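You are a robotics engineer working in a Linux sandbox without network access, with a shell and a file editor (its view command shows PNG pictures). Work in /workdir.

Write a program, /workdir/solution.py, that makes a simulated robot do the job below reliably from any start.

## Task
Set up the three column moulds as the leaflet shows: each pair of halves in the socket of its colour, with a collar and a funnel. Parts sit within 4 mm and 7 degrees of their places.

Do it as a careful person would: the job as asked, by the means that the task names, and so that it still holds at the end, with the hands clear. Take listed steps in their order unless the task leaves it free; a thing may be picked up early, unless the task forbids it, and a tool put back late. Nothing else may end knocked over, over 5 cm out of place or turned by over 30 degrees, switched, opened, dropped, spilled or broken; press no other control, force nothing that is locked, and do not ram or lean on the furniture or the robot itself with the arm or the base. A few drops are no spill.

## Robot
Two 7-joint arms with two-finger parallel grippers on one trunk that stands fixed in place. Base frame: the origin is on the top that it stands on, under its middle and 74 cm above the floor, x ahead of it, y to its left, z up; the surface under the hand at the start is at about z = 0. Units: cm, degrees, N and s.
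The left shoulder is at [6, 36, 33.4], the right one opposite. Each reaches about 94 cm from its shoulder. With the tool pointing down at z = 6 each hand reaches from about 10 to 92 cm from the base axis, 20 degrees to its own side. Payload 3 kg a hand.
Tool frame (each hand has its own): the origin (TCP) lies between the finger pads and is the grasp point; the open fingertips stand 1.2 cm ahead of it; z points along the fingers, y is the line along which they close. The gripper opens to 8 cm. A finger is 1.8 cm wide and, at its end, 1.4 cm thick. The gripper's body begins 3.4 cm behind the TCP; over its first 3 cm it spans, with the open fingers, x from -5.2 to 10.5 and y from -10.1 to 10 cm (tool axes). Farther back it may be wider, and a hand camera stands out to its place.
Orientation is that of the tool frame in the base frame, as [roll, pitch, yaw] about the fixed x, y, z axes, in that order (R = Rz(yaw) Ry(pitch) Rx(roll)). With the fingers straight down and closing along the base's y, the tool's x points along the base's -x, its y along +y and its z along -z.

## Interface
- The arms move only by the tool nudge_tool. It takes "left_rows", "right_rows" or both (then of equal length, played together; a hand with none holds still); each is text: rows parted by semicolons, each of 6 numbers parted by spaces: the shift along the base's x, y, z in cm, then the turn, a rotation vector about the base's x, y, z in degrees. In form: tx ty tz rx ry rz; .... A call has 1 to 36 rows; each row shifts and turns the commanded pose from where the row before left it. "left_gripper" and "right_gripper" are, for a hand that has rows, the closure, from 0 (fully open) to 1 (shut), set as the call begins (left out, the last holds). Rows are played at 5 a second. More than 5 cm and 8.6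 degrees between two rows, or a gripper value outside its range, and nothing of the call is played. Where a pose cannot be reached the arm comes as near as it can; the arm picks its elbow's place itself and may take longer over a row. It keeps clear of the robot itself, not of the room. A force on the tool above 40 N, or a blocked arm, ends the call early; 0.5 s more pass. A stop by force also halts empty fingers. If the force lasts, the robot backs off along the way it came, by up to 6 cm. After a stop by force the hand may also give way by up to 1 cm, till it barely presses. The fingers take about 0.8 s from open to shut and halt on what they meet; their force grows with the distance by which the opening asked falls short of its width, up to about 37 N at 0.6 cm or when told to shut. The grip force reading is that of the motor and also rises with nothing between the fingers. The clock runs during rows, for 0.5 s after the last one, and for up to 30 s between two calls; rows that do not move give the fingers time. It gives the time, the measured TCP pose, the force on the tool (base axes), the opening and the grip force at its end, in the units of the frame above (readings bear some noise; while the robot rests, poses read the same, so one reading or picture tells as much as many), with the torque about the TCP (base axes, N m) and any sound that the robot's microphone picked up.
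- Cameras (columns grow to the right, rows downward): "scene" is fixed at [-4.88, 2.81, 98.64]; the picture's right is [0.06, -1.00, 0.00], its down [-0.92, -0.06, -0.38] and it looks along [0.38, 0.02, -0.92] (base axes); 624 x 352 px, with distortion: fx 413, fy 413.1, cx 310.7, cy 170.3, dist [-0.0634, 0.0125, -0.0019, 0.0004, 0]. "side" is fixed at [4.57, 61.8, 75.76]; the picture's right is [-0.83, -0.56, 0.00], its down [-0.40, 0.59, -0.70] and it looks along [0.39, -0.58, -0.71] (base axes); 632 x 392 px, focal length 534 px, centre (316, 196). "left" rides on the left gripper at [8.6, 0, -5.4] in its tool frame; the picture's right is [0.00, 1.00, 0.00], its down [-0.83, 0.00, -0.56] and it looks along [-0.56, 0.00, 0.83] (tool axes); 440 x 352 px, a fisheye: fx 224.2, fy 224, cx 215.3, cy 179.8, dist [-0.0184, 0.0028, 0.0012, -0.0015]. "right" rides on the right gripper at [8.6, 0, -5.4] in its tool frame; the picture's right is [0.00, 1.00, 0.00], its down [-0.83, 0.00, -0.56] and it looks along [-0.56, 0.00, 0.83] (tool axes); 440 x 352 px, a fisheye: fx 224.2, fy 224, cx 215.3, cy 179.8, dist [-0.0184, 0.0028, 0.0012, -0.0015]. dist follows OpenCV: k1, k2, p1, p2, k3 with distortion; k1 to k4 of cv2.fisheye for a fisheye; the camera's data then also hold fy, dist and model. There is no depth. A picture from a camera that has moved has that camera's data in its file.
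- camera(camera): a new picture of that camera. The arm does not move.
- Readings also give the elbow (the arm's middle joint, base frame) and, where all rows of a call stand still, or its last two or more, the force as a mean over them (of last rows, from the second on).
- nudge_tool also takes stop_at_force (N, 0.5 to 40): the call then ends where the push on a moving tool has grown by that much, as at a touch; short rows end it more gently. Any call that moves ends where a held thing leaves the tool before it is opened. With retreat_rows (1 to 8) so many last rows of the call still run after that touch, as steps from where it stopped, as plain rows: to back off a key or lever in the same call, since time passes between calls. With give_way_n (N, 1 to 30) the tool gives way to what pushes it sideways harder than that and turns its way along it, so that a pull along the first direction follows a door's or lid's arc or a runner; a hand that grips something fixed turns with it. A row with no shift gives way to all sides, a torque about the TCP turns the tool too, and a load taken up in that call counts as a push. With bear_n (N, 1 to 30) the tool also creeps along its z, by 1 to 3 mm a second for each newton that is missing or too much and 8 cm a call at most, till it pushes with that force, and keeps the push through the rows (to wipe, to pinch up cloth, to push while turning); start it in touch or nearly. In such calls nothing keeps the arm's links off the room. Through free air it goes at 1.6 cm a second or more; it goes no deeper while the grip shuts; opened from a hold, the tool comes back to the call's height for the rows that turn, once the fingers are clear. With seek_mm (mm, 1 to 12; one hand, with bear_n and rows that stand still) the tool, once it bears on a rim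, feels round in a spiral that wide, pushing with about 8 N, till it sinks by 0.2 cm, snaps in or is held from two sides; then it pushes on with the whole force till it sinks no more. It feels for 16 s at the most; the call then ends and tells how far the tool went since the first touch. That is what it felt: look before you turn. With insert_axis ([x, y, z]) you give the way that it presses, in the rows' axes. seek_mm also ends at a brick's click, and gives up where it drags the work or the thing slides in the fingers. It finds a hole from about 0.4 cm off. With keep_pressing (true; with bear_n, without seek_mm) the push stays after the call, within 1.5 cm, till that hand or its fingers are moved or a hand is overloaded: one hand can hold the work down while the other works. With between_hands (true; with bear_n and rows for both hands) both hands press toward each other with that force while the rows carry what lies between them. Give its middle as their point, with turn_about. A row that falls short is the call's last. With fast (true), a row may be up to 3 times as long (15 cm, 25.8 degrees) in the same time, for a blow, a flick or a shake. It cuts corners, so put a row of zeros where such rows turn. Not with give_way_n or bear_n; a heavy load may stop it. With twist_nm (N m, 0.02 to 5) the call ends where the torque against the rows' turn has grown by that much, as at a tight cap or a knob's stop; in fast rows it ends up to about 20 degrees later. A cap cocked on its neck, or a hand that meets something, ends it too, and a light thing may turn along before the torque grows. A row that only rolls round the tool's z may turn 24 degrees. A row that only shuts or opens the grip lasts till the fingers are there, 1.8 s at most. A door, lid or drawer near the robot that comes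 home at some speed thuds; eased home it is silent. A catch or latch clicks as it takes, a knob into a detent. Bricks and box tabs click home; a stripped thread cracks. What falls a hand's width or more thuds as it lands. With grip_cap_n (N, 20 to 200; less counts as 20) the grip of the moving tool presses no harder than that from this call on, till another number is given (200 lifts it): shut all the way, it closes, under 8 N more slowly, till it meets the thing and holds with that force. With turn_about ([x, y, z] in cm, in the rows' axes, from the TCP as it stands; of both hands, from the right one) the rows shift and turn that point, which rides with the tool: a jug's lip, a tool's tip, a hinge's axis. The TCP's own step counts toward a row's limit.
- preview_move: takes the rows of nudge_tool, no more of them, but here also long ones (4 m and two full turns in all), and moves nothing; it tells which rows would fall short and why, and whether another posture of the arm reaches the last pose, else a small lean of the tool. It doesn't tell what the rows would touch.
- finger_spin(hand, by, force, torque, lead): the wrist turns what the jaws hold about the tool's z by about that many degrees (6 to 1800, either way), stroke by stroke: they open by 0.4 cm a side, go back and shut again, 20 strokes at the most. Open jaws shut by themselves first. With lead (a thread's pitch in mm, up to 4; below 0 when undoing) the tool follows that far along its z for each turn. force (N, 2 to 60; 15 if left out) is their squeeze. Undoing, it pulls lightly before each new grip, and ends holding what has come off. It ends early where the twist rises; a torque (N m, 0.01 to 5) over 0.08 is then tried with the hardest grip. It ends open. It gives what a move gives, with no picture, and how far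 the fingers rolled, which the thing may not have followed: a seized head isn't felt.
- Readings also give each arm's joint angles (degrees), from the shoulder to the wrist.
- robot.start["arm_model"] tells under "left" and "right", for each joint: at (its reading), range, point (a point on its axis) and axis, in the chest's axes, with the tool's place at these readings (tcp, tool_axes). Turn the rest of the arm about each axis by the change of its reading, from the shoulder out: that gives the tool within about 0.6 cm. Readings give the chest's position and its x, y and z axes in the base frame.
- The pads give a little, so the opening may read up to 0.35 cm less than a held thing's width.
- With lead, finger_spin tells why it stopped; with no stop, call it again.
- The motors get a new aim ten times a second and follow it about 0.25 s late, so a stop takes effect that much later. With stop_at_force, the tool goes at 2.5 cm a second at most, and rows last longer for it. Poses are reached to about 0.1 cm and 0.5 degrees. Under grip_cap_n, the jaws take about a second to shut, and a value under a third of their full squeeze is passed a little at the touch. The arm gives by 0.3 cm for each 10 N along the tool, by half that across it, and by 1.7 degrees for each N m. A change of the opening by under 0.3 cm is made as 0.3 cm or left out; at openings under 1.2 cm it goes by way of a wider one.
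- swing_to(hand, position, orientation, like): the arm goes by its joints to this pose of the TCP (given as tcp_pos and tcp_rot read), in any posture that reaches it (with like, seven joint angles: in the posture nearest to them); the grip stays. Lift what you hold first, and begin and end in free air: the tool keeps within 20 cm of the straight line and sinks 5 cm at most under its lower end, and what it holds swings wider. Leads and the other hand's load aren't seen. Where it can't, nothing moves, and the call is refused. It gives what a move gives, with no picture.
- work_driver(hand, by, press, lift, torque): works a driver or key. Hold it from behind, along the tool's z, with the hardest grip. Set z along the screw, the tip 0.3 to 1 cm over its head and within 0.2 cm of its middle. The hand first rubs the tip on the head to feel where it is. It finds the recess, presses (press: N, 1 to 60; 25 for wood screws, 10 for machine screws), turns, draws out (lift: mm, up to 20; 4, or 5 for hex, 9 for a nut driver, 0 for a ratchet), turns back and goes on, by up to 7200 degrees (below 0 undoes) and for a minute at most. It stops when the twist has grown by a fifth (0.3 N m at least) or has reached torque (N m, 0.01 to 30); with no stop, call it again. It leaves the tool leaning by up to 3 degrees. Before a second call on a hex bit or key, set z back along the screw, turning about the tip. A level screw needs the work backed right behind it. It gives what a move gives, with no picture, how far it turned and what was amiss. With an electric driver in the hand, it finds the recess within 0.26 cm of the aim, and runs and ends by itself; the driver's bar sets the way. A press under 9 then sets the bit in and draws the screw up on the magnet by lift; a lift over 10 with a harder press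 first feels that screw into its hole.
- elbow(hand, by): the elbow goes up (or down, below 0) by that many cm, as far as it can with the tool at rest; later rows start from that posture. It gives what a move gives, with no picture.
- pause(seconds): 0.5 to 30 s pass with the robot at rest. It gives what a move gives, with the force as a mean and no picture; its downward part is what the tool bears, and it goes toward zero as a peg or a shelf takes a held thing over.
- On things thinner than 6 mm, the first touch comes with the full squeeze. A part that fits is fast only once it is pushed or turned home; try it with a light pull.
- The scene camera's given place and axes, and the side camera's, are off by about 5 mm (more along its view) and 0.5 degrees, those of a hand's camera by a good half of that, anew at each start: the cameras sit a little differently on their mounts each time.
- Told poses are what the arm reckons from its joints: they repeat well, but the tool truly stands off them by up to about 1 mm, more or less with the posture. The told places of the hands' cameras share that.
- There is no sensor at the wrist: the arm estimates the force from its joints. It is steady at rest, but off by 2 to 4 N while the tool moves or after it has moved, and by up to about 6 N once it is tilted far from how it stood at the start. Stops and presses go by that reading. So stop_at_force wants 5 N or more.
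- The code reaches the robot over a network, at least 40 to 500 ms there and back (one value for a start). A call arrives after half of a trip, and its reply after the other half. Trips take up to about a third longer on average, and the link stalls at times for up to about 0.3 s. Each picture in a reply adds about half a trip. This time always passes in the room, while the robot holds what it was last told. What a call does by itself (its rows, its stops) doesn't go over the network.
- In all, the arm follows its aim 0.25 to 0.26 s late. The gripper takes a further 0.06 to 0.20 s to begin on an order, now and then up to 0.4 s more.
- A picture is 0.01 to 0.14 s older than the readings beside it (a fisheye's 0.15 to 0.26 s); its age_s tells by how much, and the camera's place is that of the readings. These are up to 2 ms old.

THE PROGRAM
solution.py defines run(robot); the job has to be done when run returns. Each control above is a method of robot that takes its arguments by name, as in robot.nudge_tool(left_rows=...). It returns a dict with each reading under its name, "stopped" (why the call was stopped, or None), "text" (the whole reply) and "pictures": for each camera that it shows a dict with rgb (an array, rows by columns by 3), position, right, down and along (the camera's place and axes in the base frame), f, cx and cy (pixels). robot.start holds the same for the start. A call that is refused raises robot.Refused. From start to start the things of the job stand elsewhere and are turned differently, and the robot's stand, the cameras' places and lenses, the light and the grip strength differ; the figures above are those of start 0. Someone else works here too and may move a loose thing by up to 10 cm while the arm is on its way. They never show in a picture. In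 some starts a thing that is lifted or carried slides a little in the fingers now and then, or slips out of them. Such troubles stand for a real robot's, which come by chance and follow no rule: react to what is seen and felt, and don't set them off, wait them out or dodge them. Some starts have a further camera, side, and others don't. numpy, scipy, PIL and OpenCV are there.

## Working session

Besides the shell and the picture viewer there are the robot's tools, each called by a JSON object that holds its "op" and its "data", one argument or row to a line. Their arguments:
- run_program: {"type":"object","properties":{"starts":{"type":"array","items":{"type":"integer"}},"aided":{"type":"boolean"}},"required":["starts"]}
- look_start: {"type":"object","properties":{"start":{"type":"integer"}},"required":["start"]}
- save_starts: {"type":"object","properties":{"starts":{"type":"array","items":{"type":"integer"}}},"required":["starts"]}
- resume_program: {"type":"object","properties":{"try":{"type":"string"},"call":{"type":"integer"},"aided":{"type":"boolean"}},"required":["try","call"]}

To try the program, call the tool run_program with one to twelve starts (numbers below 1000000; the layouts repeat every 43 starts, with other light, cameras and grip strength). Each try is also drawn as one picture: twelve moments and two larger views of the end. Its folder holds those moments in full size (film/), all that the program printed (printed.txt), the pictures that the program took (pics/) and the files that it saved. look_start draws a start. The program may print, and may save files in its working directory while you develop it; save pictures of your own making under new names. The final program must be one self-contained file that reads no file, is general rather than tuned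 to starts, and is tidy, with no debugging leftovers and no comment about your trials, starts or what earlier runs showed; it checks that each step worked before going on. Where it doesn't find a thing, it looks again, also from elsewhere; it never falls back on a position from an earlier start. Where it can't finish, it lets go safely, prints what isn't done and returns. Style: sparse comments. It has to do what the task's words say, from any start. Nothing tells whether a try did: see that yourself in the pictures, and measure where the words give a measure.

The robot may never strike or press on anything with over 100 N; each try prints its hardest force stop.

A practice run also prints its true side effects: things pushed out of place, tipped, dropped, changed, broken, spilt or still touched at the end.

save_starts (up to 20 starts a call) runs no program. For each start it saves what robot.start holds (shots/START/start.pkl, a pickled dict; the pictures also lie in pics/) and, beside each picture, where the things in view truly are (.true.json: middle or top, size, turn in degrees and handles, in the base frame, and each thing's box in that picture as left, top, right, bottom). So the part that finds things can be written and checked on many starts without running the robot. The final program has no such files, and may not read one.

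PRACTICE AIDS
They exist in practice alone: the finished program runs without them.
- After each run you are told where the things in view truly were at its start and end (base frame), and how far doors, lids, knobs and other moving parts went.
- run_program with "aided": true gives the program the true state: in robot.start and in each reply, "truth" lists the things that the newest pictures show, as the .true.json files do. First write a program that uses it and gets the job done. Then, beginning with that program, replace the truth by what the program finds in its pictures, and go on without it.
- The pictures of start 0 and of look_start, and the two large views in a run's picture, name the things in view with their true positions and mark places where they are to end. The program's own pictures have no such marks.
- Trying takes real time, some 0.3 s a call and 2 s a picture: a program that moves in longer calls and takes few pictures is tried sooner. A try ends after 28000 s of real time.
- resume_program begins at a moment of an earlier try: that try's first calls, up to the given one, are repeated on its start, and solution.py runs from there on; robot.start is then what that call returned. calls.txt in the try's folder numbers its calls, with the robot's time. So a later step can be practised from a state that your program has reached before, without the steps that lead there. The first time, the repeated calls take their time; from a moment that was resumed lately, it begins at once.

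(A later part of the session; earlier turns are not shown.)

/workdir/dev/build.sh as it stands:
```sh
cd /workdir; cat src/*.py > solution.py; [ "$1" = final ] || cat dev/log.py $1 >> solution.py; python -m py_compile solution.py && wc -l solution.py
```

{"op": "resume_program", "data": {
  "try": "027_start235",
  "call": 563,
  "aided": true
}}

```text
start 235: the program ran to its end; ended at 1480 s after 224 calls; force stops 0; side effects: none; picture: runs/030_start235/film.png
truly, at the start (base frame, cm): column stand middle [21.8, -2.4, 1.7], turned 16.0 degrees; green column half middle [21.9, 31.1, 6.3], turned -90.0 degrees; green column half middle [27.5, 23.9, 6.3], turned -90.0 degrees; column collar middle [21.9, -19.9, 2.4], turned -90.0 degrees; pouring funnel middle [18.3, -32.7, 2.3], turned -159.0 degrees; yellow column half middle [21.9, 23.9, 6.3], turned 90.0 degrees; yellow column half middle [33.1, 31.1, 6.3], turned -90.0 degrees; column collar middle [28.5, -19.9, 2.4], turned -90.0 degrees; pouring funnel middle [28.5, -27.3, 2.6], turned 90.0 degrees; purple column half middle [27.5, 31.1, 6.3], turned 90.0 degrees; purple column half middle [33.1, 23.9, 6.3], turned 90.0 degrees; column collar middle [35.1, -19.9, 2.4], turned -90.0 degrees; pouring funnel middle [35.1, -27.3, 2.6], turned 90.0 degrees; masking tape middle [61.5, -44.0, 1.3], turned 90.0 degrees; column mould leaflet middle [51.1, 6.6, 13.3], turned -92.0 degrees; ball of twine middle [63.0, 49.0, 3.5], turned 120.0 degrees
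truly, at the end (base frame, cm): column stand middle [21.8, -2.4, 1.7], turned 16.0 degrees; green column half middle [13.4, -3.9, 6.7], turned 17.0 degrees; green column half middle [13.9, -5.7, 6.7], turned -163.0 degrees; column collar middle [21.8, -2.4, 11.2], turned -164.0 degrees; pouring funnel middle [29.9, 0.0, 13.2], turned -125.0 degrees; yellow column half middle [21.6, -1.5, 6.7], turned 16.0 degrees; yellow column half middle [22.1, -3.3, 6.7], turned -164.0 degrees; column collar middle [30.0, 0.0, 11.2], turned -163.0 degrees; pouring funnel middle [21.8, -2.5, 13.2], turned 83.0 degrees; purple column half middle [29.7, 0.9, 6.7], turned 17.0 degrees; purple column half middle [30.2, -0.9, 6.7], turned -163.0 degrees; column collar middle [13.7, -4.7, 11.2], turned -163.0 degrees; pouring funnel middle [13.6, -4.8, 13.2], turned 67.0 degrees
Setback: the funnel has left the fingers
Setback: the fingers did not shut on the funnel
Setback: the funnel is not where it was
All three moulds are set up.
```

```bash
cd /workdir; grep "^PICK\|^GOAL\|^!!\|grip 0\|held\|FAILED\|^END" runs/030_start235/log.txt | cut -c1-170 | head -30
```

```text
!! Setback: the funnel has left the fingers
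    follow 3 FAILED funnel [ 43.75 -34.09   1.85] yaw -61.3 tilt 60.9 s0.00  
PICK ('funnel', 'purple') right funnel [ 61.63 -29.44   2.25] yaw -175.4 tilt 180.0 s0.72  w 0 at [ 0.41 -5.08  0.48] lean 25.0 25.0 20.4s
  grip 0 [61.63, -34.51, 20.83] F[-0.8, 1.5, -1.7] gap 0.0 margin 32  15.2
PICK ('funnel', 'purple') right funnel [ 61.52 -27.34   2.25] yaw -175.7 tilt 180.0 s0.72  w 0 at [ 0.38 -5.09  0.48] lean 25.0 25.0 20.8s
  grip 0 [61.51, -32.49, 20.85] F[-0.4, 0.8, -2.1] gap 0.0 margin 32  15.6
PICK ('funnel', 'purple') right funnel [ 61.35 -25.32   2.25] yaw -176.3 tilt 180.0 s0.72  w 1.6827452668087055 at [ 0.5   0.04 -2.46] lean 50.0 50.0 6.5s
  grip 0 [60.79, -25.37, 5.83] F[-0.5, 0.4, -1.4] gap 0.0 margin 8  14.8
!! Setback: the fingers did not shut on the funnel
PICK ('funnel', 'purple') right funnel [ 63.18 -25.41   2.25] yaw -179.3 tilt 180.0 s0.74  w 1.676544552449197 at [-0.   -0.   -2.44] lean 20.0 20.0 8.4s
  grip 0 [63.15, -25.38, 4.75] F[-0.5, 1.3, -2.6] gap 1.74 margin 31  19.7
    held funnel [ 63.25 -25.32  20.52] yaw -179.8 tilt 178.5 s0.50  grasp [ 0.16 -0.04 -2.55] ERR [ 0.05  0.08 -0.08] y0.0 true tilt 180
GOAL None [ 44.   -20.     3.05] tilt 68.0 lean 47.0 3.9s
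    held funnel [ 44.06 -20.01  21.54] yaw 120.6 tilt 113.4 s0.64  grasp [-0.02 -0.12 -2.44] ERR [ 0.06 -0.01  0.14] y0.0 true tilt 114
PICK ('funnel', 'purple') right funnel [ 44.47 -20.47   3.99] yaw 114.3 tilt 141.2 s0.36  w 4.532926501287849 at [ 0.96 -1.1   0.47] lean 47.0 28.0 26.7s
PICK ('funnel', 'purple') right funnel [ 44.03 -20.65   2.87] yaw 101.4 tilt 141.5 s0.57  w 1.656035381508814 at [ 0.17  0.08 -2.64] lean 39.0 0.0 27.3s
    follow 2 FAILED funnel [ 43.38 -20.28   2.78] yaw 99.1 tilt 135.0 s0.25  ERR [-1.32  0.42  0.98] y0.0 true tilt 61
!! Setback: the funnel is not where it was
PICK ('funnel', 'purple') right funnel [ 44.67 -20.74   1.67] yaw 117.4 tilt 61.1 s0.80  w 4.739571486226507 at [-1.04  0.25  0.66] lean 81.0 20.0 47.1s
  grip 0 [44.28, -20.93, 3.11] F[1.5, -0.5, 0.2] gap 4.67 margin 27  19.8
    held funnel [ 44.6  -20.95  20.17] yaw 113.2 tilt 61.7 s0.47  grasp [-1.09  0.2   0.78] ERR [ 0.   -0.15  0.07] y0.0 true tilt 61
GOAL None [ 44.   -30.     1.85] tilt 64.0 lean 19.0 8.9s
    held funnel [ 43.94 -30.05  20.23] yaw -179.8 tilt 62.5 s0.50  grasp [-1.14  0.2   0.75] ERR [ 0.04 -0.15  0.03] y0.0 true tilt 63
PICK ('funnel', 'purple') left funnel [ 44.17 -30.14   1.83] yaw 176.7 tilt 62.4 s0.67  w 4.65 at [0.  0.  1.7] lean 30.0 32.0 0.3s
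  grip 0 [42.69, -30.1, 2.53] F[1.5, 0.1, 1.0] gap 4.42 margin 40  19.4
    held funnel [ 44.13 -30.01  20.47] yaw -175.8 tilt 61.1 s0.65  grasp [ 0.01 -0.02  1.67] ERR [-0.07 -0.01 -0.03] y0.0 true tilt 60
GOAL purple [30.   -0.08 13.2 ] tilt 0.0 lean 30.0 0.0s
    held funnel [30.12 -0.08 20.69] yaw -163.7 tilt 2.4 s0.68  grasp [ 0.16 -0.01  1.59] ERR [0.02 0.02 0.09] y0.0 true tilt 1
    held funnel [29.95 -0.05 17.02] yaw -163.5 tilt 0.2 s0.66  grasp [ 0.16 -0.01  1.59] ERR [0.05 0.05 0.02] y0.0 true tilt 1
    held funnel [29.97  0.01 15.06] yaw -163.2 tilt 0.2 s0.63  grasp [ 0.16 -0.01  1.59] ERR [0.07 0.01 0.06] y0.0 true tilt 2
```

```bash
cd /workdir && sh dev/build.sh; rm -rf runs/00[0-9]_*/pics runs/01[0-9]_*/pics
```

```text
2061 solution.py
```

{"op": "run_program", "data": {
  "starts": [239,240,242,243,244,245],
  "aided": true
}}

```text
start 239: the program ran to its end; ended at 761 s after 486 calls; force stops 0; side effects: none; picture: runs/031_start239/film.png
truly, at the start (base frame, cm): column stand middle [30.3, -5.6, 1.7], turned -22.0 degrees; green column half middle [26.9, 26.1, 6.3], turned -90.0 degrees; green column half middle [32.5, 18.9, 6.3], turned -90.0 degrees; column collar middle [25.5, -23.0, 2.4], turned 17.0 degrees; pouring funnel middle [26.9, -32.3, 2.6], turned 90.0 degrees; yellow column half middle [26.9, 18.9, 6.3], turned 90.0 degrees; yellow column half middle [42.0, 23.9, 5.5], turned 89.0 degrees; column collar middle [33.5, -24.9, 2.4], turned -90.0 degrees; pouring funnel middle [33.5, -32.3, 2.6], turned 90.0 degrees; purple column half middle [32.5, 26.1, 6.3], turned 90.0 degrees; purple column half middle [38.1, 18.9, 6.3], turned 90.0 degrees; column collar middle [40.1, -24.9, 2.4], turned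 -90.0 degrees; pouring funnel middle [40.1, -32.3, 2.6], turned 90.0 degrees; column mould leaflet middle [57.1, -4.7, 13.3], turned -86.0 degrees; funnel holder middle [33.5, -28.5, 0.8], turned -90.0 degrees; masking tape middle [66.5, -49.0, 1.3], turned 90.0 degrees
truly, at the end (base frame, cm): column stand middle [30.3, -5.6, 1.7], turned -23.0 degrees; green column half middle [22.7, -1.5, 6.7], turned -22.0 degrees; green column half middle [22.0, -3.2, 6.7], turned 158.0 degrees; column collar middle [38.1, -9.0, 11.2], turned -23.0 degrees; pouring funnel middle [38.1, -9.0, 13.2], turned 93.0 degrees; yellow column half middle [30.6, -4.8, 6.7], turned -22.0 degrees; yellow column half middle [29.9, -6.5, 6.7], turned 158.0 degrees; column collar middle [30.2, -5.6, 11.2], turned -22.0 degrees; pouring funnel middle [30.3, -5.6, 13.2], turned 83.0 degrees; purple column half middle [38.5, -8.1, 6.7], turned -23.0 degrees; purple column half middle [37.8, -9.8, 6.7], turned 157.0 degrees; column collar middle [22.4, -2.3, 11.2], turned -23.0 degrees; pouring funnel middle [22.4, -2.4, 13.2], turned 97.0 degrees
All three moulds are set up.

start 240: the program ran to its end; ended at 886 s after 511 calls; force stops 0; side effects: none; picture: runs/031_start240/film.png
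truly, at the start (base frame, cm): column stand middle [23.3, -0.3, 1.7], turned 143.0 degrees; green column half middle [22.0, 24.9, 6.3], turned -84.0 degrees; green column half middle [28.3, 18.4, 6.3], turned -84.0 degrees; column collar middle [21.9, -24.9, 2.4], turned -90.0 degrees; pouring funnel middle [21.9, -32.3, 2.6], turned 90.0 degrees; yellow column half middle [22.7, 17.8, 6.3], turned 96.0 degrees; yellow column half middle [33.1, 26.1, 6.3], turned -84.0 degrees; column collar middle [28.5, -24.9, 2.4], turned -90.0 degrees; pouring funnel middle [28.0, -37.2, 2.3], turned 82.0 degrees; purple column half middle [27.5, 25.5, 6.3], turned 96.0 degrees; purple column half middle [33.9, 19.0, 6.3], turned 96.0 degrees; column collar middle [36.3, -23.4, 2.4], turned -105.0 degrees; pouring funnel middle [35.1, -32.3, 2.6], turned 90.0 degrees; column mould leaflet middle [52.4, -10.6, 13.3], turned -96.0 degrees; ball of twine middle [63.0, 44.0, 3.5], turned 120.0 degrees; shell holder middle [27.9, 22.0, 1.4], turned -84.0 degrees
truly, at the end (base frame, cm): column stand middle [23.4, -0.2, 1.7], turned 143.0 degrees; green column half middle [30.7, -4.6, 6.7], turned -37.0 degrees; green column half middle [29.5, -6.0, 6.7], turned 143.0 degrees; column collar middle [16.6, 4.9, 11.2], turned 143.0 degrees; pouring funnel middle [16.5, 5.0, 13.2], turned 21.0 degrees; yellow column half middle [22.8, -0.9, 6.7], turned 143.0 degrees; yellow column half middle [23.9, 0.5, 6.7], turned -37.0 degrees; column collar middle [23.3, -0.2, 11.2], turned -37.0 degrees; pouring funnel middle [23.4, -0.3, 13.2], turned 65.0 degrees; purple column half middle [17.1, 5.7, 6.7], turned -37.0 degrees; purple column half middle [16.0, 4.2, 6.7], turned 143.0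 degrees; column collar middle [30.1, -5.4, 11.2], turned -37.0 degrees; pouring funnel middle [30.2, -5.4, 13.2], turned 82.0 degrees
Setback: the yellow half did not stay where it was put
All three moulds are set up.

start 242: the program ran to its end; ended at 692 s after 491 calls; force stops 0; side effects: none; picture: runs/031_start242/film.png
truly, at the start (base frame, cm): column stand middle [36.7, -3.1, 1.7], turned 107.0 degrees; green column half middle [26.9, 26.1, 6.3], turned -90.0 degrees; green column half middle [32.5, 18.9, 6.3], turned -90.0 degrees; column collar middle [24.9, -25.3, 2.4], turned 163.0 degrees; pouring funnel middle [27.4, -32.7, 2.6], turned 91.0 degrees; yellow column half middle [26.9, 18.9, 6.3], turned 90.0 degrees; yellow column half middle [38.1, 26.1, 6.3], turned -90.0 degrees; column collar middle [34.4, -22.8, 2.4], turned 100.0 degrees; pouring funnel middle [34.0, -32.6, 2.6], turned 91.0 degrees; purple column half middle [32.5, 26.1, 6.3], turned 90.0 degrees; purple column half middle [38.1, 18.9, 6.3], turned 90.0 degrees; column collar middle [42.4, -25.7, 2.4], turned -155.0 degrees; pouring funnel middle [40.6, -32.5, 2.6], turned 91.0 degrees; funnel holder middle [34.0, -28.8, 0.8], turned -89.0 degrees; column mould leaflet middle [57.8, -4.6, 13.3], turned -90.0 degrees; shell holder middle [32.5, 22.5, 1.4], turned -90.0 degrees
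truly, at the end (base frame, cm): column stand middle [36.7, -3.1, 1.7], turned 107.0 degrees; green column half middle [40.0, -11.0, 6.7], turned -73.0 degrees; green column half middle [38.3, -11.5, 6.7], turned 107.0 degrees; column collar middle [34.3, 5.1, 11.2], turned 107.0 degrees; pouring funnel middle [34.3, 5.1, 13.2], turned 89.0 degrees; yellow column half middle [35.9, -3.3, 6.7], turned 107.0 degrees; yellow column half middle [37.6, -2.8, 6.7], turned -73.0 degrees; column collar middle [36.8, -3.1, 11.2], turned 106.0 degrees; pouring funnel middle [36.8, -3.1, 13.2], turned 81.0 degrees; purple column half middle [35.1, 5.3, 6.7], turned -73.0 degrees; purple column half middle [33.4, 4.8, 6.7], turned 107.0 degrees; column collar middle [39.2, -11.2, 11.2], turned -74.0 degrees; pouring funnel middle [39.2, -11.3, 13.2], turned 86.0 degrees
All three moulds are set up.

start 243: the program ran to its end; ended at 733 s after 489 calls; force stops 0; side effects: none; picture: runs/031_start243/film.png
truly, at the start (base frame, cm): column stand middle [29.2, -4.5, 1.7], turned -4.0 degrees; green column half middle [26.9, 31.1, 6.3], turned -90.0 degrees; green column half middle [32.5, 23.9, 6.3], turned -90.0 degrees; column collar middle [25.1, -20.8, 2.4], turned 0.0 degrees; pouring funnel middle [26.9, -27.3, 2.6], turned 90.0 degrees; yellow column half middle [24.8, 19.0, 5.5], turned 1.0 degrees; yellow column half middle [38.1, 31.1, 6.3], turned -90.0 degrees; column collar middle [33.5, -19.9, 2.4], turned -90.0 degrees; pouring funnel middle [33.5, -27.3, 2.6], turned 90.0 degrees; purple column half middle [32.5, 31.1, 6.3], turned 90.0 degrees; purple column half middle [38.1, 23.9, 6.3], turned 90.0 degrees; column collar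 middle [40.1, -19.9, 2.4], turned -90.0 degrees; pouring funnel middle [40.1, -27.3, 2.6], turned 90.0 degrees; column mould leaflet middle [58.4, 6.9, 13.3], turned -97.0 degrees; masking tape middle [66.5, -44.0, 1.3], turned 90.0 degrees; funnel holder middle [33.5, -23.5, 0.8], turned -90.0 degrees
truly, at the end (base frame, cm): column stand middle [29.2, -4.5, 1.7], turned -4.0 degrees; green column half middle [20.7, -2.9, 6.7], turned -5.0 degrees; green column half middle [20.6, -4.7, 6.7], turned 175.0 degrees; column collar middle [29.1, -4.4, 11.2], turned -5.0 degrees; pouring funnel middle [37.6, -5.1, 13.2], turned 80.0 degrees; yellow column half middle [29.2, -3.5, 6.7], turned -5.0 degrees; yellow column half middle [29.1, -5.4, 6.7], turned 175.0 degrees; column collar middle [37.7, -5.1, 11.2], turned -4.0 degrees; pouring funnel middle [20.7, -3.8, 13.2], turned 78.0 degrees; purple column half middle [37.6, -6.0, 6.7], turned 176.0 degrees; purple column half middle [37.8, -4.2, 6.7], turned -4.0 degrees; column collar middle [20.7, -3.8, 11.2], turned -4.0 degrees; pouring funnel middle [29.1, -4.5, 13.2], turned 93.0 degrees
All three moulds are set up.

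start 244: the program ran to its end; ended at 700 s after 487 calls; force stops 0; side effects: none; picture: runs/031_start244/film.png
truly, at the start (base frame, cm): column stand middle [27.4, 3.6, 1.7], turned 113.0 degrees; green column half middle [26.9, 31.1, 6.3], turned -90.0 degrees; green column half middle [32.5, 23.9, 6.3], turned -90.0 degrees; column collar middle [23.9, -18.2, 2.4], turned -51.0 degrees; pouring funnel middle [26.7, -25.9, 2.6], turned 91.0 degrees; yellow column half middle [26.9, 23.9, 6.3], turned 90.0 degrees; yellow column half middle [38.1, 31.1, 6.3], turned -90.0 degrees; column collar middle [33.2, -18.4, 2.4], turned -89.0 degrees; pouring funnel middle [33.3, -25.8, 2.6], turned 91.0 degrees; purple column half middle [32.5, 31.1, 6.3], turned 90.0 degrees; purple column half middle [38.1, 23.9, 6.3], turned 90.0 degrees; column collar middle [43.0, -17.6, 2.4], turned 29.0 degrees; pouring funnel middle [39.9, -25.7, 2.6], turned 91.0 degrees; ball of twine middle [68.0, 49.0, 3.5], turned 120.0 degrees; column mould leaflet middle [57.5, 2.0, 13.3], turned -90.0 degrees; pen pot middle [67.5, 60.0, 4.9], turned 90.0 degrees
truly, at the end (base frame, cm): column stand middle [27.4, 3.6, 1.7], turned 113.0 degrees; green column half middle [31.6, -3.9, 6.7], turned -67.0 degrees; green column half middle [30.0, -4.6, 6.7], turned 113.0 degrees; column collar middle [27.4, 3.6, 11.2], turned -66.0 degrees; pouring funnel middle [30.7, -4.2, 13.2], turned 77.0 degrees; yellow column half middle [26.6, 3.2, 6.7], turned 114.0 degrees; yellow column half middle [28.2, 3.9, 6.7], turned -66.0 degrees; column collar middle [24.0, 11.3, 11.2], turned -66.0 degrees; pouring funnel middle [27.4, 3.5, 13.2], turned 89.0 degrees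; purple column half middle [24.8, 11.7, 6.7], turned -66.0 degrees; purple column half middle [23.1, 11.0, 6.7], turned 114.0 degrees; column collar middle [30.8, -4.2, 11.2], turned 113.0 degrees; pouring funnel middle [24.0, 11.3, 13.2], turned 90.0 degrees
All three moulds are set up.

start 245: the program ran to its end; ended at 986 s after 589 calls; force stops 0; side effects: none; picture: runs/031_start245/film.png
truly, at the start (base frame, cm): column stand middle [28.1, 17.7, 1.7], turned -1.0 degrees; green column half middle [26.9, 41.1, 6.3], turned -90.0 degrees; green column half middle [32.5, 33.9, 6.3], turned -90.0 degrees; column collar middle [26.9, -9.9, 2.4], turned -90.0 degrees; pouring funnel middle [26.9, -17.3, 2.6], turned 90.0 degrees; yellow column half middle [26.9, 33.9, 6.3], turned 90.0 degrees; yellow column half middle [38.1, 41.1, 6.3], turned -90.0 degrees; column collar middle [33.5, -9.9, 2.4], turned -90.0 degrees; pouring funnel middle [33.5, -17.3, 2.6], turned 90.0 degrees; purple column half middle [32.5, 41.1, 6.3], turned 90.0 degrees; purple column half middle [38.1, 33.9, 6.3], turned 90.0 degrees; column collar middle [40.1, -9.9, 2.4], turned -90.0 degrees; pouring funnel middle [40.1, -17.3, 2.6], turned 90.0 degrees; column mould leaflet middle [56.7, 3.5, 13.3], turned -93.0 degrees; pink face cloth middle [36.0, 64.4, 1.8], its own corners [[33.5, 66.0, 0.3], [23.4, 63.6, 0.5], [27.4, 61.9, 2.3], [43.0, 56.6, 0.3]], 36% lying open; shell holder middle [32.5, 37.5, 1.4], turned -90.0 degrees
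truly, at the end (base frame, cm): column stand middle [28.1, 17.7, 1.7], turned -1.0 degrees; green column half middle [19.5, 17.0, 6.7], turned 178.0 degrees; green column half middle [19.6, 18.8, 6.7], turned -2.0 degrees; column collar middle [28.0, 17.7, 11.2], turned 179.0 degrees; pouring funnel middle [36.5, 17.5, 13.2], turned 94.0 degrees; yellow column half middle [28.1, 16.8, 6.7], turned 178.0 degrees; yellow column half middle [28.1, 18.6, 6.7], turned -1.0 degrees; column collar middle [19.6, 17.9, 11.2], turned -2.0 degrees; pouring funnel middle [28.1, 17.7, 13.2], turned 81.0 degrees; purple column half middle [36.6, 18.5, 6.7], turned -1.0 degrees; purple column half middle [36.5, 16.7, 6.7], turned 179.0 degrees; column collar middle [36.6, 17.6, 11.2], turned -1.0 degrees; pouring funnel middle [19.5, 17.9, 13.2], turned 93.0 degrees; pink face cloth middle [36.0, 64.4, 1.8], its own corners [[33.5, 66.0, 0.3], [23.4, 63.6, 0.5], [27.4, 61.9, 2.3], [43.0, 56.6, 0.3]], 36% lying open
Setback: the left hand did not get there: stopped in row 3 (left hand): the held thing left the tool; the comm
All three moulds are set up.
```

```bash
cd /workdir; ls; wc -l src/*.py; cat dev/build.sh; ls runs | tail -20
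```

```text
__pycache__
dev
pics
runs
shots
solution.py
src
start0
tmp
  139 src/a_head.py
  224 src/b_arm.py
  109 src/c_things.py
   79 src/e_body.py
  113 src/f_shapes.py
  130 src/g_view.py
   92 src/h_fit.py
  244 src/i_search.py
  192 src/j_world.py
  236 src/k_plan.py
  427 src/l_job.py
 1985 total
cd /workdir; cat src/*.py > solution.py; [ "$1" = final ] || cat dev/log.py $1 >> solution.py; python -m py_compile solution.py && wc -l solution.py
026_start229
026_start231
026_start238
026_start248
026_start254
027_start223
027_start226
027_start232
027_start235
027_start236
027_start237
028_start235
029_start235
030_start235
031_start239
031_start240
031_start242
031_start243
031_start244
031_start245
```

```bash
cd /workdir; cat src/a_head.py src/b_arm.py src/c_things.py
```

```text
"""Sets up three column moulds: the pairs of halves in their sockets, then the collars, then the funnels.

Lengths are in cm, angles in degrees, poses are 4 x 4 matrices in the base frame.
"""
import copy
import heapq
import itertools
from collections import Counter, namedtuple

import cv2
import numpy as np
from scipy.ndimage import uniform_filter
from scipy.spatial.transform import Rotation

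HANDS = ("left", "right")
COLOURS = ("green", "yellow", "purple")


class Setback(Exception):
    """A step did not work out; it is worth looking again and retrying."""


class Unseen(Setback):
    """A thing that is needed has not been found."""


# ---------------------------------------------------------------- geometry

def pose(shift=(0, 0, 0), turn=(0, 0, 0)):
    shift, turn = np.broadcast_arrays(np.asarray(shift, float), np.asarray(turn, float))
    T = np.zeros(shift.shape[:-1] + (4, 4))
    R = Rotation.from_rotvec(np.radians(turn).reshape(-1, 3)).as_matrix()
    T[..., :3, :3], T[..., :3, 3], T[..., 3, 3] = R.reshape(shift.shape + (3,)), shift, 1
    return T


def spin(axis, angle):
    return pose(turn=np.multiply.outer(angle, np.eye(3)["xyz".index(axis)]))


def raised(T, height):
    return pose((0, 0, height)) @ T


def apply(T, points):
    return points @ np.swapaxes(T[..., :3, :3], -1, -2) + T[..., None, :3, 3]


def unit(v):
    return v / (np.linalg.norm(v, axis=-1, keepdims=True) + 1e-12)


def difference(A, B):
    """The shift and the turn (base axes) that take A to B."""
    R = B[..., :3, :3] @ np.swapaxes(A[..., :3, :3], -1, -2)
    turn = Rotation.from_matrix(R.reshape(-1, 3, 3)).as_rotvec(degrees=True).reshape(R.shape[:-1])
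    return B[..., :3, 3] - A[..., :3, 3], turn


def apart(A, B):
    shift, turn = difference(A, B)
    return np.linalg.norm(shift, axis=-1), np.linalg.norm(turn, axis=-1)


def displaced(T, shift, turn=(0, 0, 0)):
    """T shifted, and turned about its own origin, in base axes."""
    out = pose(turn=turn) @ T
    out[..., :3, 3] = T[..., :3, 3]
    return pose(shift) @ out


def line(A, B, step=3.0):
    shift, turn = difference(A, B)
    count = int(max(np.linalg.norm(shift), np.linalg.norm(turn) / 3) / step) + 1
    t = np.arange(1, count + 1)[:, None] / count
    return list(displaced(A, t * shift, t * turn))


def lean_of(T):
    """Angle between the z axis of T and the vertical."""
    return np.degrees(np.arccos(np.clip(abs(T[..., 2, 2]), 0, 1)))


def levelled(T):
    up = T[:3, 2] * np.sign(T[2, 2])
    return displaced(T, (0, 0, 0), unit(np.cross(up, (0, 0, 1))) * lean_of(T))


def grid(*axes):
    return np.array(list(itertools.product(*(np.atleast_1d(axis) for axis in axes))), float)


def box(x, y, z, frame=np.eye(4)):
    """A box from its ranges, as (pose, half sizes)."""
    ranges = np.array([r if isinstance(r, tuple) else (-r, r) for r in (x, y, z)], float)
    return frame @ pose(ranges.mean(1)), np.ptp(ranges, axis=1) / 2


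def placed(T, boxes):
    return [(T @ frame, half) for frame, half in boxes]


def stacked(boxes):
    return np.array([b[0] for b in boxes]), np.array([b[1] for b in boxes])


def box_gap(first, second):
    """Least separation between two sets of boxes; below zero where they overlap."""
    if not first or not second:
        return np.inf
    (A, a), (B, b) = stacked(first), stacked(second)
    local = np.abs(np.einsum("jkl,ijk->ijl", B[:, :3, :3], A[:, None, :3, 3] - B[:, :3, 3]))
    rough = (local - b).max(2) - np.linalg.norm(a, axis=1)[:, None]
    i, j = np.nonzero(rough < 4)
    if not len(i):
        return rough.min()
    Ra, Rb = np.swapaxes(A[i, :3, :3], 1, 2), np.swapaxes(B[j, :3, :3], 1, 2)
    axes = np.concatenate([Ra, Rb, unit(np.cross(Ra[:, :, None], Rb[:, None]).reshape(-1, 9, 3))], 1)
    span = np.abs(np.einsum("nak,nk->na", axes, A[i, :3, 3] - B[j, :3, 3]))
    for R, half in ((Ra, a[i]), (Rb, b[j])):
        span -= (np.abs(axes @ np.swapaxes(R, 1, 2)) * half[:, None]).sum(2)
    span[np.linalg.norm(axes, axis=2) < 0.9] = -np.inf
    return span.max(1).min()


def point_gap(points, boxes):
    """Distance from each point to the nearest of the boxes."""
    out = np.full(points.shape[:-1], np.inf)
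    for frame, half in boxes:
        d = np.abs((points - frame[:3, 3]) @ frame[:3, :3]) - half
        out = np.minimum(out, np.linalg.norm(np.maximum(d, 0), axis=-1))
    return out


def height_range(boxes):
    frames, half = stacked(boxes)
    reach = (np.abs(frames[:, 2, :3]) * half).sum(1)
    return (frames[:, 2, 3] - reach).min(), (frames[:, 2, 3] + reach).max()


# ---------------------------------------------------------------- the arms

DOWN = spin("y", 180)
JOINT_LOW = np.array([-164, -99, -164, 6, -164, -33, -209.0])
JOINT_HIGH = np.array([164, 99, 164, 174, 164, 179, 119.0])
JOINT_SIGN = np.array([1, 1, 1, -1, 1, -1, 1.0])
JOINT_ZERO = np.array([0, 0, 0, 0, 0, 180, 0.0])
JOINT_WEIGHT = np.array([1, 1, 0.8, 0.8, 0.5, 0.5, 0.3])
LINKS = ((0, 33.4, 0), (0, 0, -90), (0, 31.6, 90), (8.25, 0, 90), (-8.25, 38.4, -90), (0, 0, 90), (8.8, 20.7, 90))
# The left arm is the mirror image of the right one.
ROOT = {"right": pose((6, -36, 0)), "left": pose((6, 36, 0)) @ np.diag([1, -1, 1, 1.0])}
FLANGE = {"right": np.diag([-1, -1, 1, 1.0]), "left": np.diag([-1, 1, 1, 1.0])}
PARK = np.array([18, -45, -72, 124, -42, 60, 0.0])
MAST = [box((-10, 5.2), 5.2, (0, 6)), box((-12, 7.3), 3, (6, 11.3)), box((-25, 2), 4, (60, 110)),
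        box((-3, 1.6), 1.4, (0, 55), pose((0, 0, 10.5), (0, -13, 0)))]
FEET = [box((-10, 13.5), (y - 8, y + 8), (0, 30)) for y in (-36, 36)] + [box((-10, 9.5), 7, (0, 30))]
# The robot stays out of a round zone at the foot of each arm; its fingers may come a little closer than its palm.
PALM_ZONE = 12.2, 13.9
FINGER_ZONES = [box(10.3, 2.1, (0, 15), pose((6, y, 0), (0, 0, yaw))) for y in (-36, 36) for yaw in np.r_[0:180:22.5]]

# Capsules round the links: (link, one end, other end, radius).
CAPSULES = (
    (0, (0, 0, -30), (0, 0, -22), 7), (0, (0, 0, -18), (0, -2, -8), 5.7), (0, (0, -8.3, 0), (0, 6.8, 0), 6.2),
    (0, (0, -3, -9), (0, -6, -3), 5.7), (1, (0, -3, 6), (0, -9, 3), 5.7), (1, (0, -10, 2), (0, -21, 0), 5.7),
    (2, (0, 0, -9), (5, 4, -3), 5.7), (2, (8.25, -6, 0), (8.25, 6, 0), 5.8), (3, (-4, 4, 4), (-8.25, 10, 0), 5.7),
    (4, (0, 0, -27), (0, 1, -20), 5.7), (4, (0, 6, -18), (0, 9.5, -5), 3.6), (4, (0, 0, 0), (0, 8, 0), 5.2),
    (5, (4, 0, 0), (8.8, -2, 0), 4.7), (5, (8.8, 1, 0), (8.8, 4.5, 0), 4.7), (6, (0, 0, -15), (0, 0, -12), 4.5),
    (6, (0, -7.2, -6.4), (0, 7.2, -6.4), 3.4), (6, (0, -7.2, -9.5), (0, 7.2, -9.5), 3.4),
    (6, (5, 0, -9), (9.3, 0, -6.4), 2.6), (6, (0, -3.5, -0.6), (0, 3.5, -0.6), 1.9))
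BALL_LINK, BALL_AT, BALL_RADIUS = map(np.array, zip(*[
    (index, np.r_[p, 1], radius) for index, a, b, radius in CAPSULES
    for p in np.linspace(a, b, int(1.3 * np.linalg.norm(np.subtract(a, b)) / radius) + 2)]))
FOREARM = (BALL_LINK == 4) & (BALL_AT[:, 2] < -15)
MAY_MEET = (np.outer(BALL_LINK == 0, BALL_LINK >= 4) | np.outer(BALL_LINK <= 2, BALL_LINK >= 5)
            | np.outer(FOREARM, BALL_LINK == 6))
LIMB = (BALL_LINK > 0) & (BALL_LINK < 6)
WRIST = (BALL_LINK >= 4) & (LIMB | (np.hypot(*BALL_AT.T[:2]) < 2.5) & (BALL_AT[:, 2] < -3))
HAND_BODY = [box(3.2, 10.2, (-13, -3.4)), box((3, 8), 1.5, (-12, -6.6)),
             box(2.2, 2.3, (-2.6, 0), pose((8.6, 0, -5.4), (0, -34, 0)))]


def finger_boxes(opening):
    sides = spin("z", np.array([0, 180]))
    return [box(width, (opening / 2, opening / 2 + thick), z, side) for side in sides
            for width, thick, z in ((0.9, 1.4, (-0.6, 1.2)), (1.05, 2.1, (-2, -0.6)), (1.05, 2.7, (-3.4, -2)))]


def link(index, angle):
    a, d, twist = LINKS[index]
    ct, st, c, s = np.cos(np.radians(twist)), np.sin(np.radians(twist)), np.cos(angle), np.sin(angle)
    T = np.zeros(np.shape(angle) + (4, 4))
    T[..., 0, 0], T[..., 0, 1], T[..., 0, 3] = c, -s, a
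    T[..., 1, 0], T[..., 1, 1], T[..., 1, 2], T[..., 1, 3] = s * ct, c * ct, -st, -d * st
    T[..., 2, 0], T[..., 2, 1], T[..., 2, 2], T[..., 2, 3] = s * st, c * st, ct, d * ct
    T[..., 3, 3] = 1
    return T


def link_frames(hand, q):
    """The frames of the seven links; the last is the tool's."""
    angles = np.radians(q * JOINT_SIGN + JOINT_ZERO)
    frames = list(itertools.accumulate((link(i, angles[..., i]) for i in range(7)), np.matmul, initial=ROOT[hand]))
    return np.stack(frames[1:7] + [frames[7] @ FLANGE[hand]], -3)


def tool_at(hand, q):
    return link_frames(hand, q)[..., 6, :, :]


def balls(hand, q):
    return np.einsum("...nij,nj->...ni", link_frames(hand, q)[..., BALL_LINK, :3, :], BALL_AT)


def ball_gaps(A, B):
    A, B, radii = (x.astype(np.float32) for x in (A, B, BALL_RADIUS[:, None] + BALL_RADIUS))
    square = (A * A).sum(-1)[..., None] + (B * B).sum(-1)[..., None, :] - 2 * A @ np.swapaxes(B, -1, -2)
    return np.sqrt(np.abs(square)) - radii


def joint_margin(q):
    stretched = q[..., 3] - 32
    return np.minimum(np.minimum(q - JOINT_LOW, JOINT_HIGH - q).min(-1), stretched)


def postures(hand, T):
    """Postures that put the tool at T, solved in closed form for a range of angles of the last joint."""
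    q7 = np.arange(JOINT_LOW[6] + 2, JOINT_HIGH[6], 2.0)
    wrist = np.linalg.inv(ROOT[hand]) @ T @ FLANGE[hand] @ np.linalg.inv(link(6, np.radians(q7)))
    shoulder = np.einsum("nji,nj->ni", wrist[:, :3, :3], (0, 0, LINKS[0][1]) - wrist[:, :3, 3])
    offset, upper, fore = LINKS[3][0], LINKS[2][1], LINKS[4][1]
    a, b = np.hypot(upper, offset), np.hypot(fore, offset)
    found = []
    with np.errstate(invalid="ignore"):
        t4 = (np.arccos((a * a + b * b - (shoulder ** 2).sum(1)) / (2 * a * b))
              - np.pi - np.arctan2(offset, upper) - np.arctan2(offset, fore))
        across, along = (np.einsum("nji,j->ni", link(3, t4)[:, :3, :3], (-offset, 0, -upper))[:, :2] + (offset, -fore)).T
        for branch in (1, -1):
            t6 = np.arctan2(*shoulder.T[:2]) + branch * np.arccos(along / np.hypot(*shoulder.T[:2]))
            s = np.einsum("nij,nj->ni", link(5, t6)[:, :3, :3], shoulder) * np.sign(across)[:, None]
            t5 = np.arctan2(-s[:, 1], s[:, 0])
            R = wrist[:, :3, :3] @ np.swapaxes((link(3, t4) @ link(4, t5) @ link(5, t6))[:, :3, :3], 1, 2)
            for k in (1, -1):
                t = np.c_[np.arctan2(k * R[:, 1, 2], k * R[:, 0, 2]), k * np.arccos(R[:, 2, 2]),
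                          np.arctan2(k * R[:, 2, 1], -k * R[:, 2, 0]), t4, t5, t6]
                found.append(np.c_[((np.degrees(t) - JOINT_ZERO[:6]) * JOINT_SIGN[:6] + 180) % 360 - 180, q7])
        q = np.vstack(found)
        return q[joint_margin(q) > 0]


def follow(hand, q, T):
    """Brings the postures q to the nearby pose T with the least joint motion."""
    mirror = np.linalg.det(ROOT[hand])
    for _ in range(3):
        frames = link_frames(hand, q)
        axes = frames[:, :, :3, 2] * JOINT_SIGN[:, None] * mirror
        arms = frames[:, 6:, :3, 3] - frames[:, :, :3, 3]
        Jt = np.concatenate([np.cross(axes, arms), 30 * axes], 2)
        shift, turn = difference(frames[:, 6], T)
        error = np.c_[shift, 30 * np.radians(turn)][..., None]
        q = q + np.degrees(Jt @ np.linalg.solve(np.swapaxes(Jt, 1, 2) @ Jt + 0.3 * np.eye(6), error))[..., 0]
    return q, apart(tool_at(hand, q), T)[0] < 0.1


def travel(q0, q1):
    return np.linalg.norm((q1 - q0) * JOINT_WEIGHT, axis=-1)


class Space:
    """What one arm has to keep clear of: itself, the other arm, the tall things, and all that lies below floor."""

    def __init__(self, hand, other_joints, tall, floor):
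        self.hand, self.tall, self.floor = hand, tall, floor
        self.other = balls(HANDS[hand == "left"], other_joints)

    def robot_gap(self, B):
        own = ball_gaps(B, B)[:, MAY_MEET].min(1)
        mast = (point_gap(B, MAST) - BALL_RADIUS + ~LIMB).min(1)
        x, y, z = np.moveaxis(B[:, WRIST], -1, 0)
        zone = np.hypot((np.hypot(x - 6, abs(y) - 36) - PALM_ZONE[0]).clip(0), (z - PALM_ZONE[1]).clip(0))
        other = ball_gaps(B, self.other).min((1, 2)) - 1.5
        return np.min([own, mast, (zone - BALL_RADIUS[WRIST]).min(1) + 1.2, other], 0)

    def room_gap(self, points, radii):
        return (np.minimum(point_gap(points, self.tall), points[..., 2] - self.floor) - radii).min(1)

    def strain(self, q):
        """How awkward the postures are while the hand works low; infinite where they are ruled out."""
        B = balls(self.hand, q)
        margin, robot, room = joint_margin(q), self.robot_gap(B), self.room_gap(B[:, LIMB], BALL_RADIUS[LIMB])
        cost = (np.maximum(12 - margin, 0) ** 2 / 15 + np.maximum(6 - robot, 0) ** 2 / 2
                + np.maximum(6 - room, 0) ** 2 / 3 + np.maximum(abs(q[:, 1]) - 60, 0) / 8
                + (abs(q[:, 2]) + abs(q[:, 4])) / 90)
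        return np.where((margin > 1.5) & (robot > 1.2) & (room > 1) & (abs(q[:, 0]) < 115), cost, np.inf)

    def entry(self, path, near):
        """(cost, posture at path[0]) for running along the path, coming from the posture near."""
        q = postures(self.hand, path[-1])
        if not len(q):
            return np.inf, None
        cost = self.strain(q)
        order = np.argsort(cost + travel(near, q) / 100)
        order = order[np.isfinite(cost[order])]
        order = np.r_[order[:10], order[10::max(len(order) // 20, 1)]]
        q, cost = q[order], cost[order]
        for T in [T for a, b in itertools.pairwise(path[::-1]) for T in line(a, b)]:
            if len(q):
                q, reached = follow(self.hand, q, T)
                cost = np.maximum(cost, np.where(reached, self.strain(q), np.inf))
                q, cost = q[np.isfinite(cost)], cost[np.isfinite(cost)]
        if not len(q):
            return np.inf, None
        cost = cost + travel(near, q) / 100
        return cost.min(), q[cost.argmin()]

    def gaps(self, q, load):
        B, T = balls(self.hand, q), tool_at(self.hand, q)
        robot, room = self.robot_gap(B), self.room_gap(B[:, BALL_LINK > 0], BALL_RADIUS[BALL_LINK > 0])
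        if len(load):
            points = apply(T, load)
            room = np.minimum(room, self.room_gap(points, 0))
            for body, radii in ((B[:, BALL_LINK < 5], BALL_RADIUS[BALL_LINK < 5]), (self.other[None], BALL_RADIUS)):
                spacing = np.linalg.norm(points[:, :, None] - body[:, None], axis=-1) - radii
                robot = np.minimum(robot, spacing.min((1, 2)))
            robot = np.minimum(robot, point_gap(points, MAST).min(1))
        return np.c_[robot, room, joint_margin(q), (T[:, 2, 2] < -0.3) * 9.0]

    def route(self, start, goal, load, rng):
        """Postures to pass, in straight joint moves, from start to goal; load: carried points in tool axes."""
        wanted = np.array([4, 2.5, 2, 1.0])
        ends = np.array([start, goal])
        end_gaps = np.minimum(self.gaps(ends, load) - 0.3, wanted)

        def allowed(q):
            eased = end_gaps[:, None] + (travel(ends[:, None], q)[..., None] - 4).clip(0) / 8
            return (self.gaps(q, load) >= np.minimum(eased.min(0), wanted)).all(1)

        def free(a, b):
            q = np.linspace(a, b, int(travel(a, b) / 2) + 2)
            return allowed(q[::5]).all() and allowed(q).all()

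        if free(start, goal):
            return [goal]
        lifted = []
        for q, away in itertools.product(ends, ((0, 0, 3), (2, 0, 2), (-1, 0, 3))):
            T = tool_at(self.hand, q)
            for step in range(1, 7):
                q = follow(self.hand, q[None], displaced(T, np.multiply(away, step)))[0][0]
                lifted.append(q)
        between = start + rng.random((600, 1)) * (goal - start)
        vias = np.vstack([lifted, between + rng.normal(size=(600, 7)) * rng.uniform(5, 45, (600, 1))])
        vias = vias[allowed(vias)]
        from_start, to_goal = [], []
        for via in vias[np.argsort(travel(start, vias) + travel(goal, vias))][:150]:
            out, back = free(start, via), free(via, goal)
            if out and back:
                return [via, goal]
            for a, b in [(via, b) for b in to_goal[-6:] if out] + [(a, via) for a in from_start[-6:] if back]:
                if free(a, b):
                    return [a, b, goal]
            from_start += [via] * bool(out)
            to_goal += [via] * bool(back)
        return None


# ---------------------------------------------------------------- the things

SOCKET_X = dict(zip(COLOURS, (-8.5, 0, 8.5)))
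SOCKET_FLOOR, STAND_TOP = 1.2, 3.4
SEAT_HEIGHT = {"half": SOCKET_FLOOR + 5.5, "collar": SOCKET_FLOOR + 10, "funnel": SOCKET_FLOOR + 12}
LEAFLET_FACE = pose((0, -9.65, 0), (-28, 0, 0))


def disc(radius, z):
    return [box(radius, 0.42 * radius, z, spin("z", a)) for a in (0, 45, 90, 135)]


# A part's origin is its middle, a fixture's lies on the table. A half's groove faces its -y.
SOLIDS = {
    "half": [box(2.2, 0.9, (-5.5, 3.7)), box(2, (-0.9, 0.7), (3.7, 5.5))],
    "collar": [box(2.55, (1.7, 2.15), 0.8, spin("z", a)) for a in (0, 180)]
              + [box((2.1, 2.55), 2.15, 0.8, spin("z", a)) for a in (0, 180)],
    "funnel": disc(2.35, (0.5, 2.25)) + disc(1.75, (-0.7, 0.5)) + [box(0.65, 0.65, (-2.25, -0.7))],
    "stand": [box(13, 5, (0, STAND_TOP))],
    "rack": [box(7.5, 8.5, (0, 2.8))],
    "tray": [box(7.5, 10, (0, 1.6))],
    "leaflet": [box(21, (0, 10), (0, 30), LEAFLET_FACE)],
}
EXTENT = {"half": (2.2, 0.9, 5.5), "collar": (2.55, 2.15, 0.8), "funnel": (2.35, 2.35, 2.25)}
TABLE = box(200, 200, (-10, 0))
CORNERS = np.array(list(itertools.product((-1, 1), repeat=3)))


class Thing:
    def __init__(self, kind, colour, T, seat=None):
        self.kind, self.colour, self.T, self.seat, self.score = kind, colour, T, seat, 0

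    def __str__(self):
        return f"{self.colour} half" if self.kind == "half" else self.kind

    def solids(self):
        return placed(self.T, SOLIDS[self.kind])


def solids_of(things):
    return [solid for thing in things for solid in thing.solids()]


def seats(kind, colour, stand):
    """The poses in which a part of this kind is in place on the column of this colour."""
    middle = stand.T @ pose((SOCKET_X[colour], 0, SEAT_HEIGHT[kind]))
    if kind == "half":
        return list(middle @ spin("z", np.array([0, 180])) @ pose((0, 0.9, 0)))
    if kind == "collar":
        return [middle @ spin("z", a) @ spin("x", b) for a in (0, 180) for b in (0, 180)]
    return list(middle @ spin("z", np.arange(0, 360, 30)))


# ---------------------------------------------------------------- grasps

# tool: its pose in the part's frame; fits: whether the part can be seated from this grasp;
# shove: the shift by which shut fingers push a part that they cannot get round.
Grasp = namedtuple("Grasp", "cost tool width opening fits shove", defaults=[None])
LEANS = (0, 10, -10, 20, -20, 30, -30, 40, -40, 50, -50)


def pinch(point, closing, lean):
    """Both tool poses that close along the level direction closing and lean about it."""
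    return pose(point) @ spin("z", closing - 90) @ spin("y", lean) @ DOWN @ spin("z", np.array([0, 180]))


def tip_depth(lean):
    return 1.2 * np.cos(np.radians(lean)) + 0.9 * abs(np.sin(np.radians(lean)))


def half_grasps():
    for lean in LEANS:
        for y in (0.2, 0.55, 0.9):
            for cost, z, width in ((0, 3.2, 4.4), (1.5, 4.05 + tip_depth(lean), 4.0)):
                for tool in pinch((0, y, z), 0, lean):
                    yield Grasp(cost + y * 2 + abs(lean) / 12, tool, width, width + 1, True)
        for x in (1.5, -1.5):
            for cost, y, z, width in ((5, 0, 3.2, 1.8), (6.5, -0.1, 4.05 + tip_depth(lean), 1.6)):
                for tool in pinch((x, y, z), 90, lean):
                    yield Grasp(cost + abs(lean) / 12, tool, width, width + 1.1, True)
    for lean in (45, 60, 90, -45, -60, -90):
        for y, z in itertools.product((0.5, 0.8, -0.5, -0.8), (2.6, 0)):
            for tool in pinch((0, y, z), 0, lean):
                yield Grasp(6, tool, 4.4, 5.4, z > 0)
    for lean, side, z in itertools.product((45, 60, 90), (1, -1), (2.5, 0)):
        for tool in pinch((1.7 * side, 0, z), 90, lean * side):
            yield Grasp(8, tool, 1.8, 3, False)


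def collar_grasps():
    for lean, flip in itertools.product(LEANS, spin("x", np.array([0, 180]))):
        z = tip_depth(lean) - 0.6
        for closing, width in ((90, 4.3), (0, 5.1)):
            for cost, along, up in ((0, 0, 0), (1.5, 0, 0.5), (3, 1.1, 0), (3, -1.1, 0), (4, 1.1, 0.5), (4, -1.1, 0.5)):
                for tool in pinch((along * (closing == 90), along * (closing == 0), z + up), closing, lean):
                    yield Grasp(cost + abs(lean) / 8, flip @ tool, width, width + 0.9, True)
        for closing, wall in ((0, 2.325), (90, 1.925), (180, 2.325), (270, 1.925)):
            for tool in spin("z", closing) @ pinch((wall, 0, z), 0, lean):
                yield Grasp(5 + abs(lean) / 8, flip @ tool, 0.45, 1.4, False)


def funnel_grasps():
    for closing, lean in itertools.product(range(0, 180, 30), LEANS + (60, -60, 90, -90, 120, -120, 150, -150)):
        for tool in pinch((0, 0, 1.7), closing, lean):
            yield Grasp(abs(lean) / 12, tool, 4.65, 5.7, abs(lean) <= 60)


GRASPS = {"half": list(half_grasps()), "collar": list(collar_grasps()), "funnel": list(funnel_grasps())}
```

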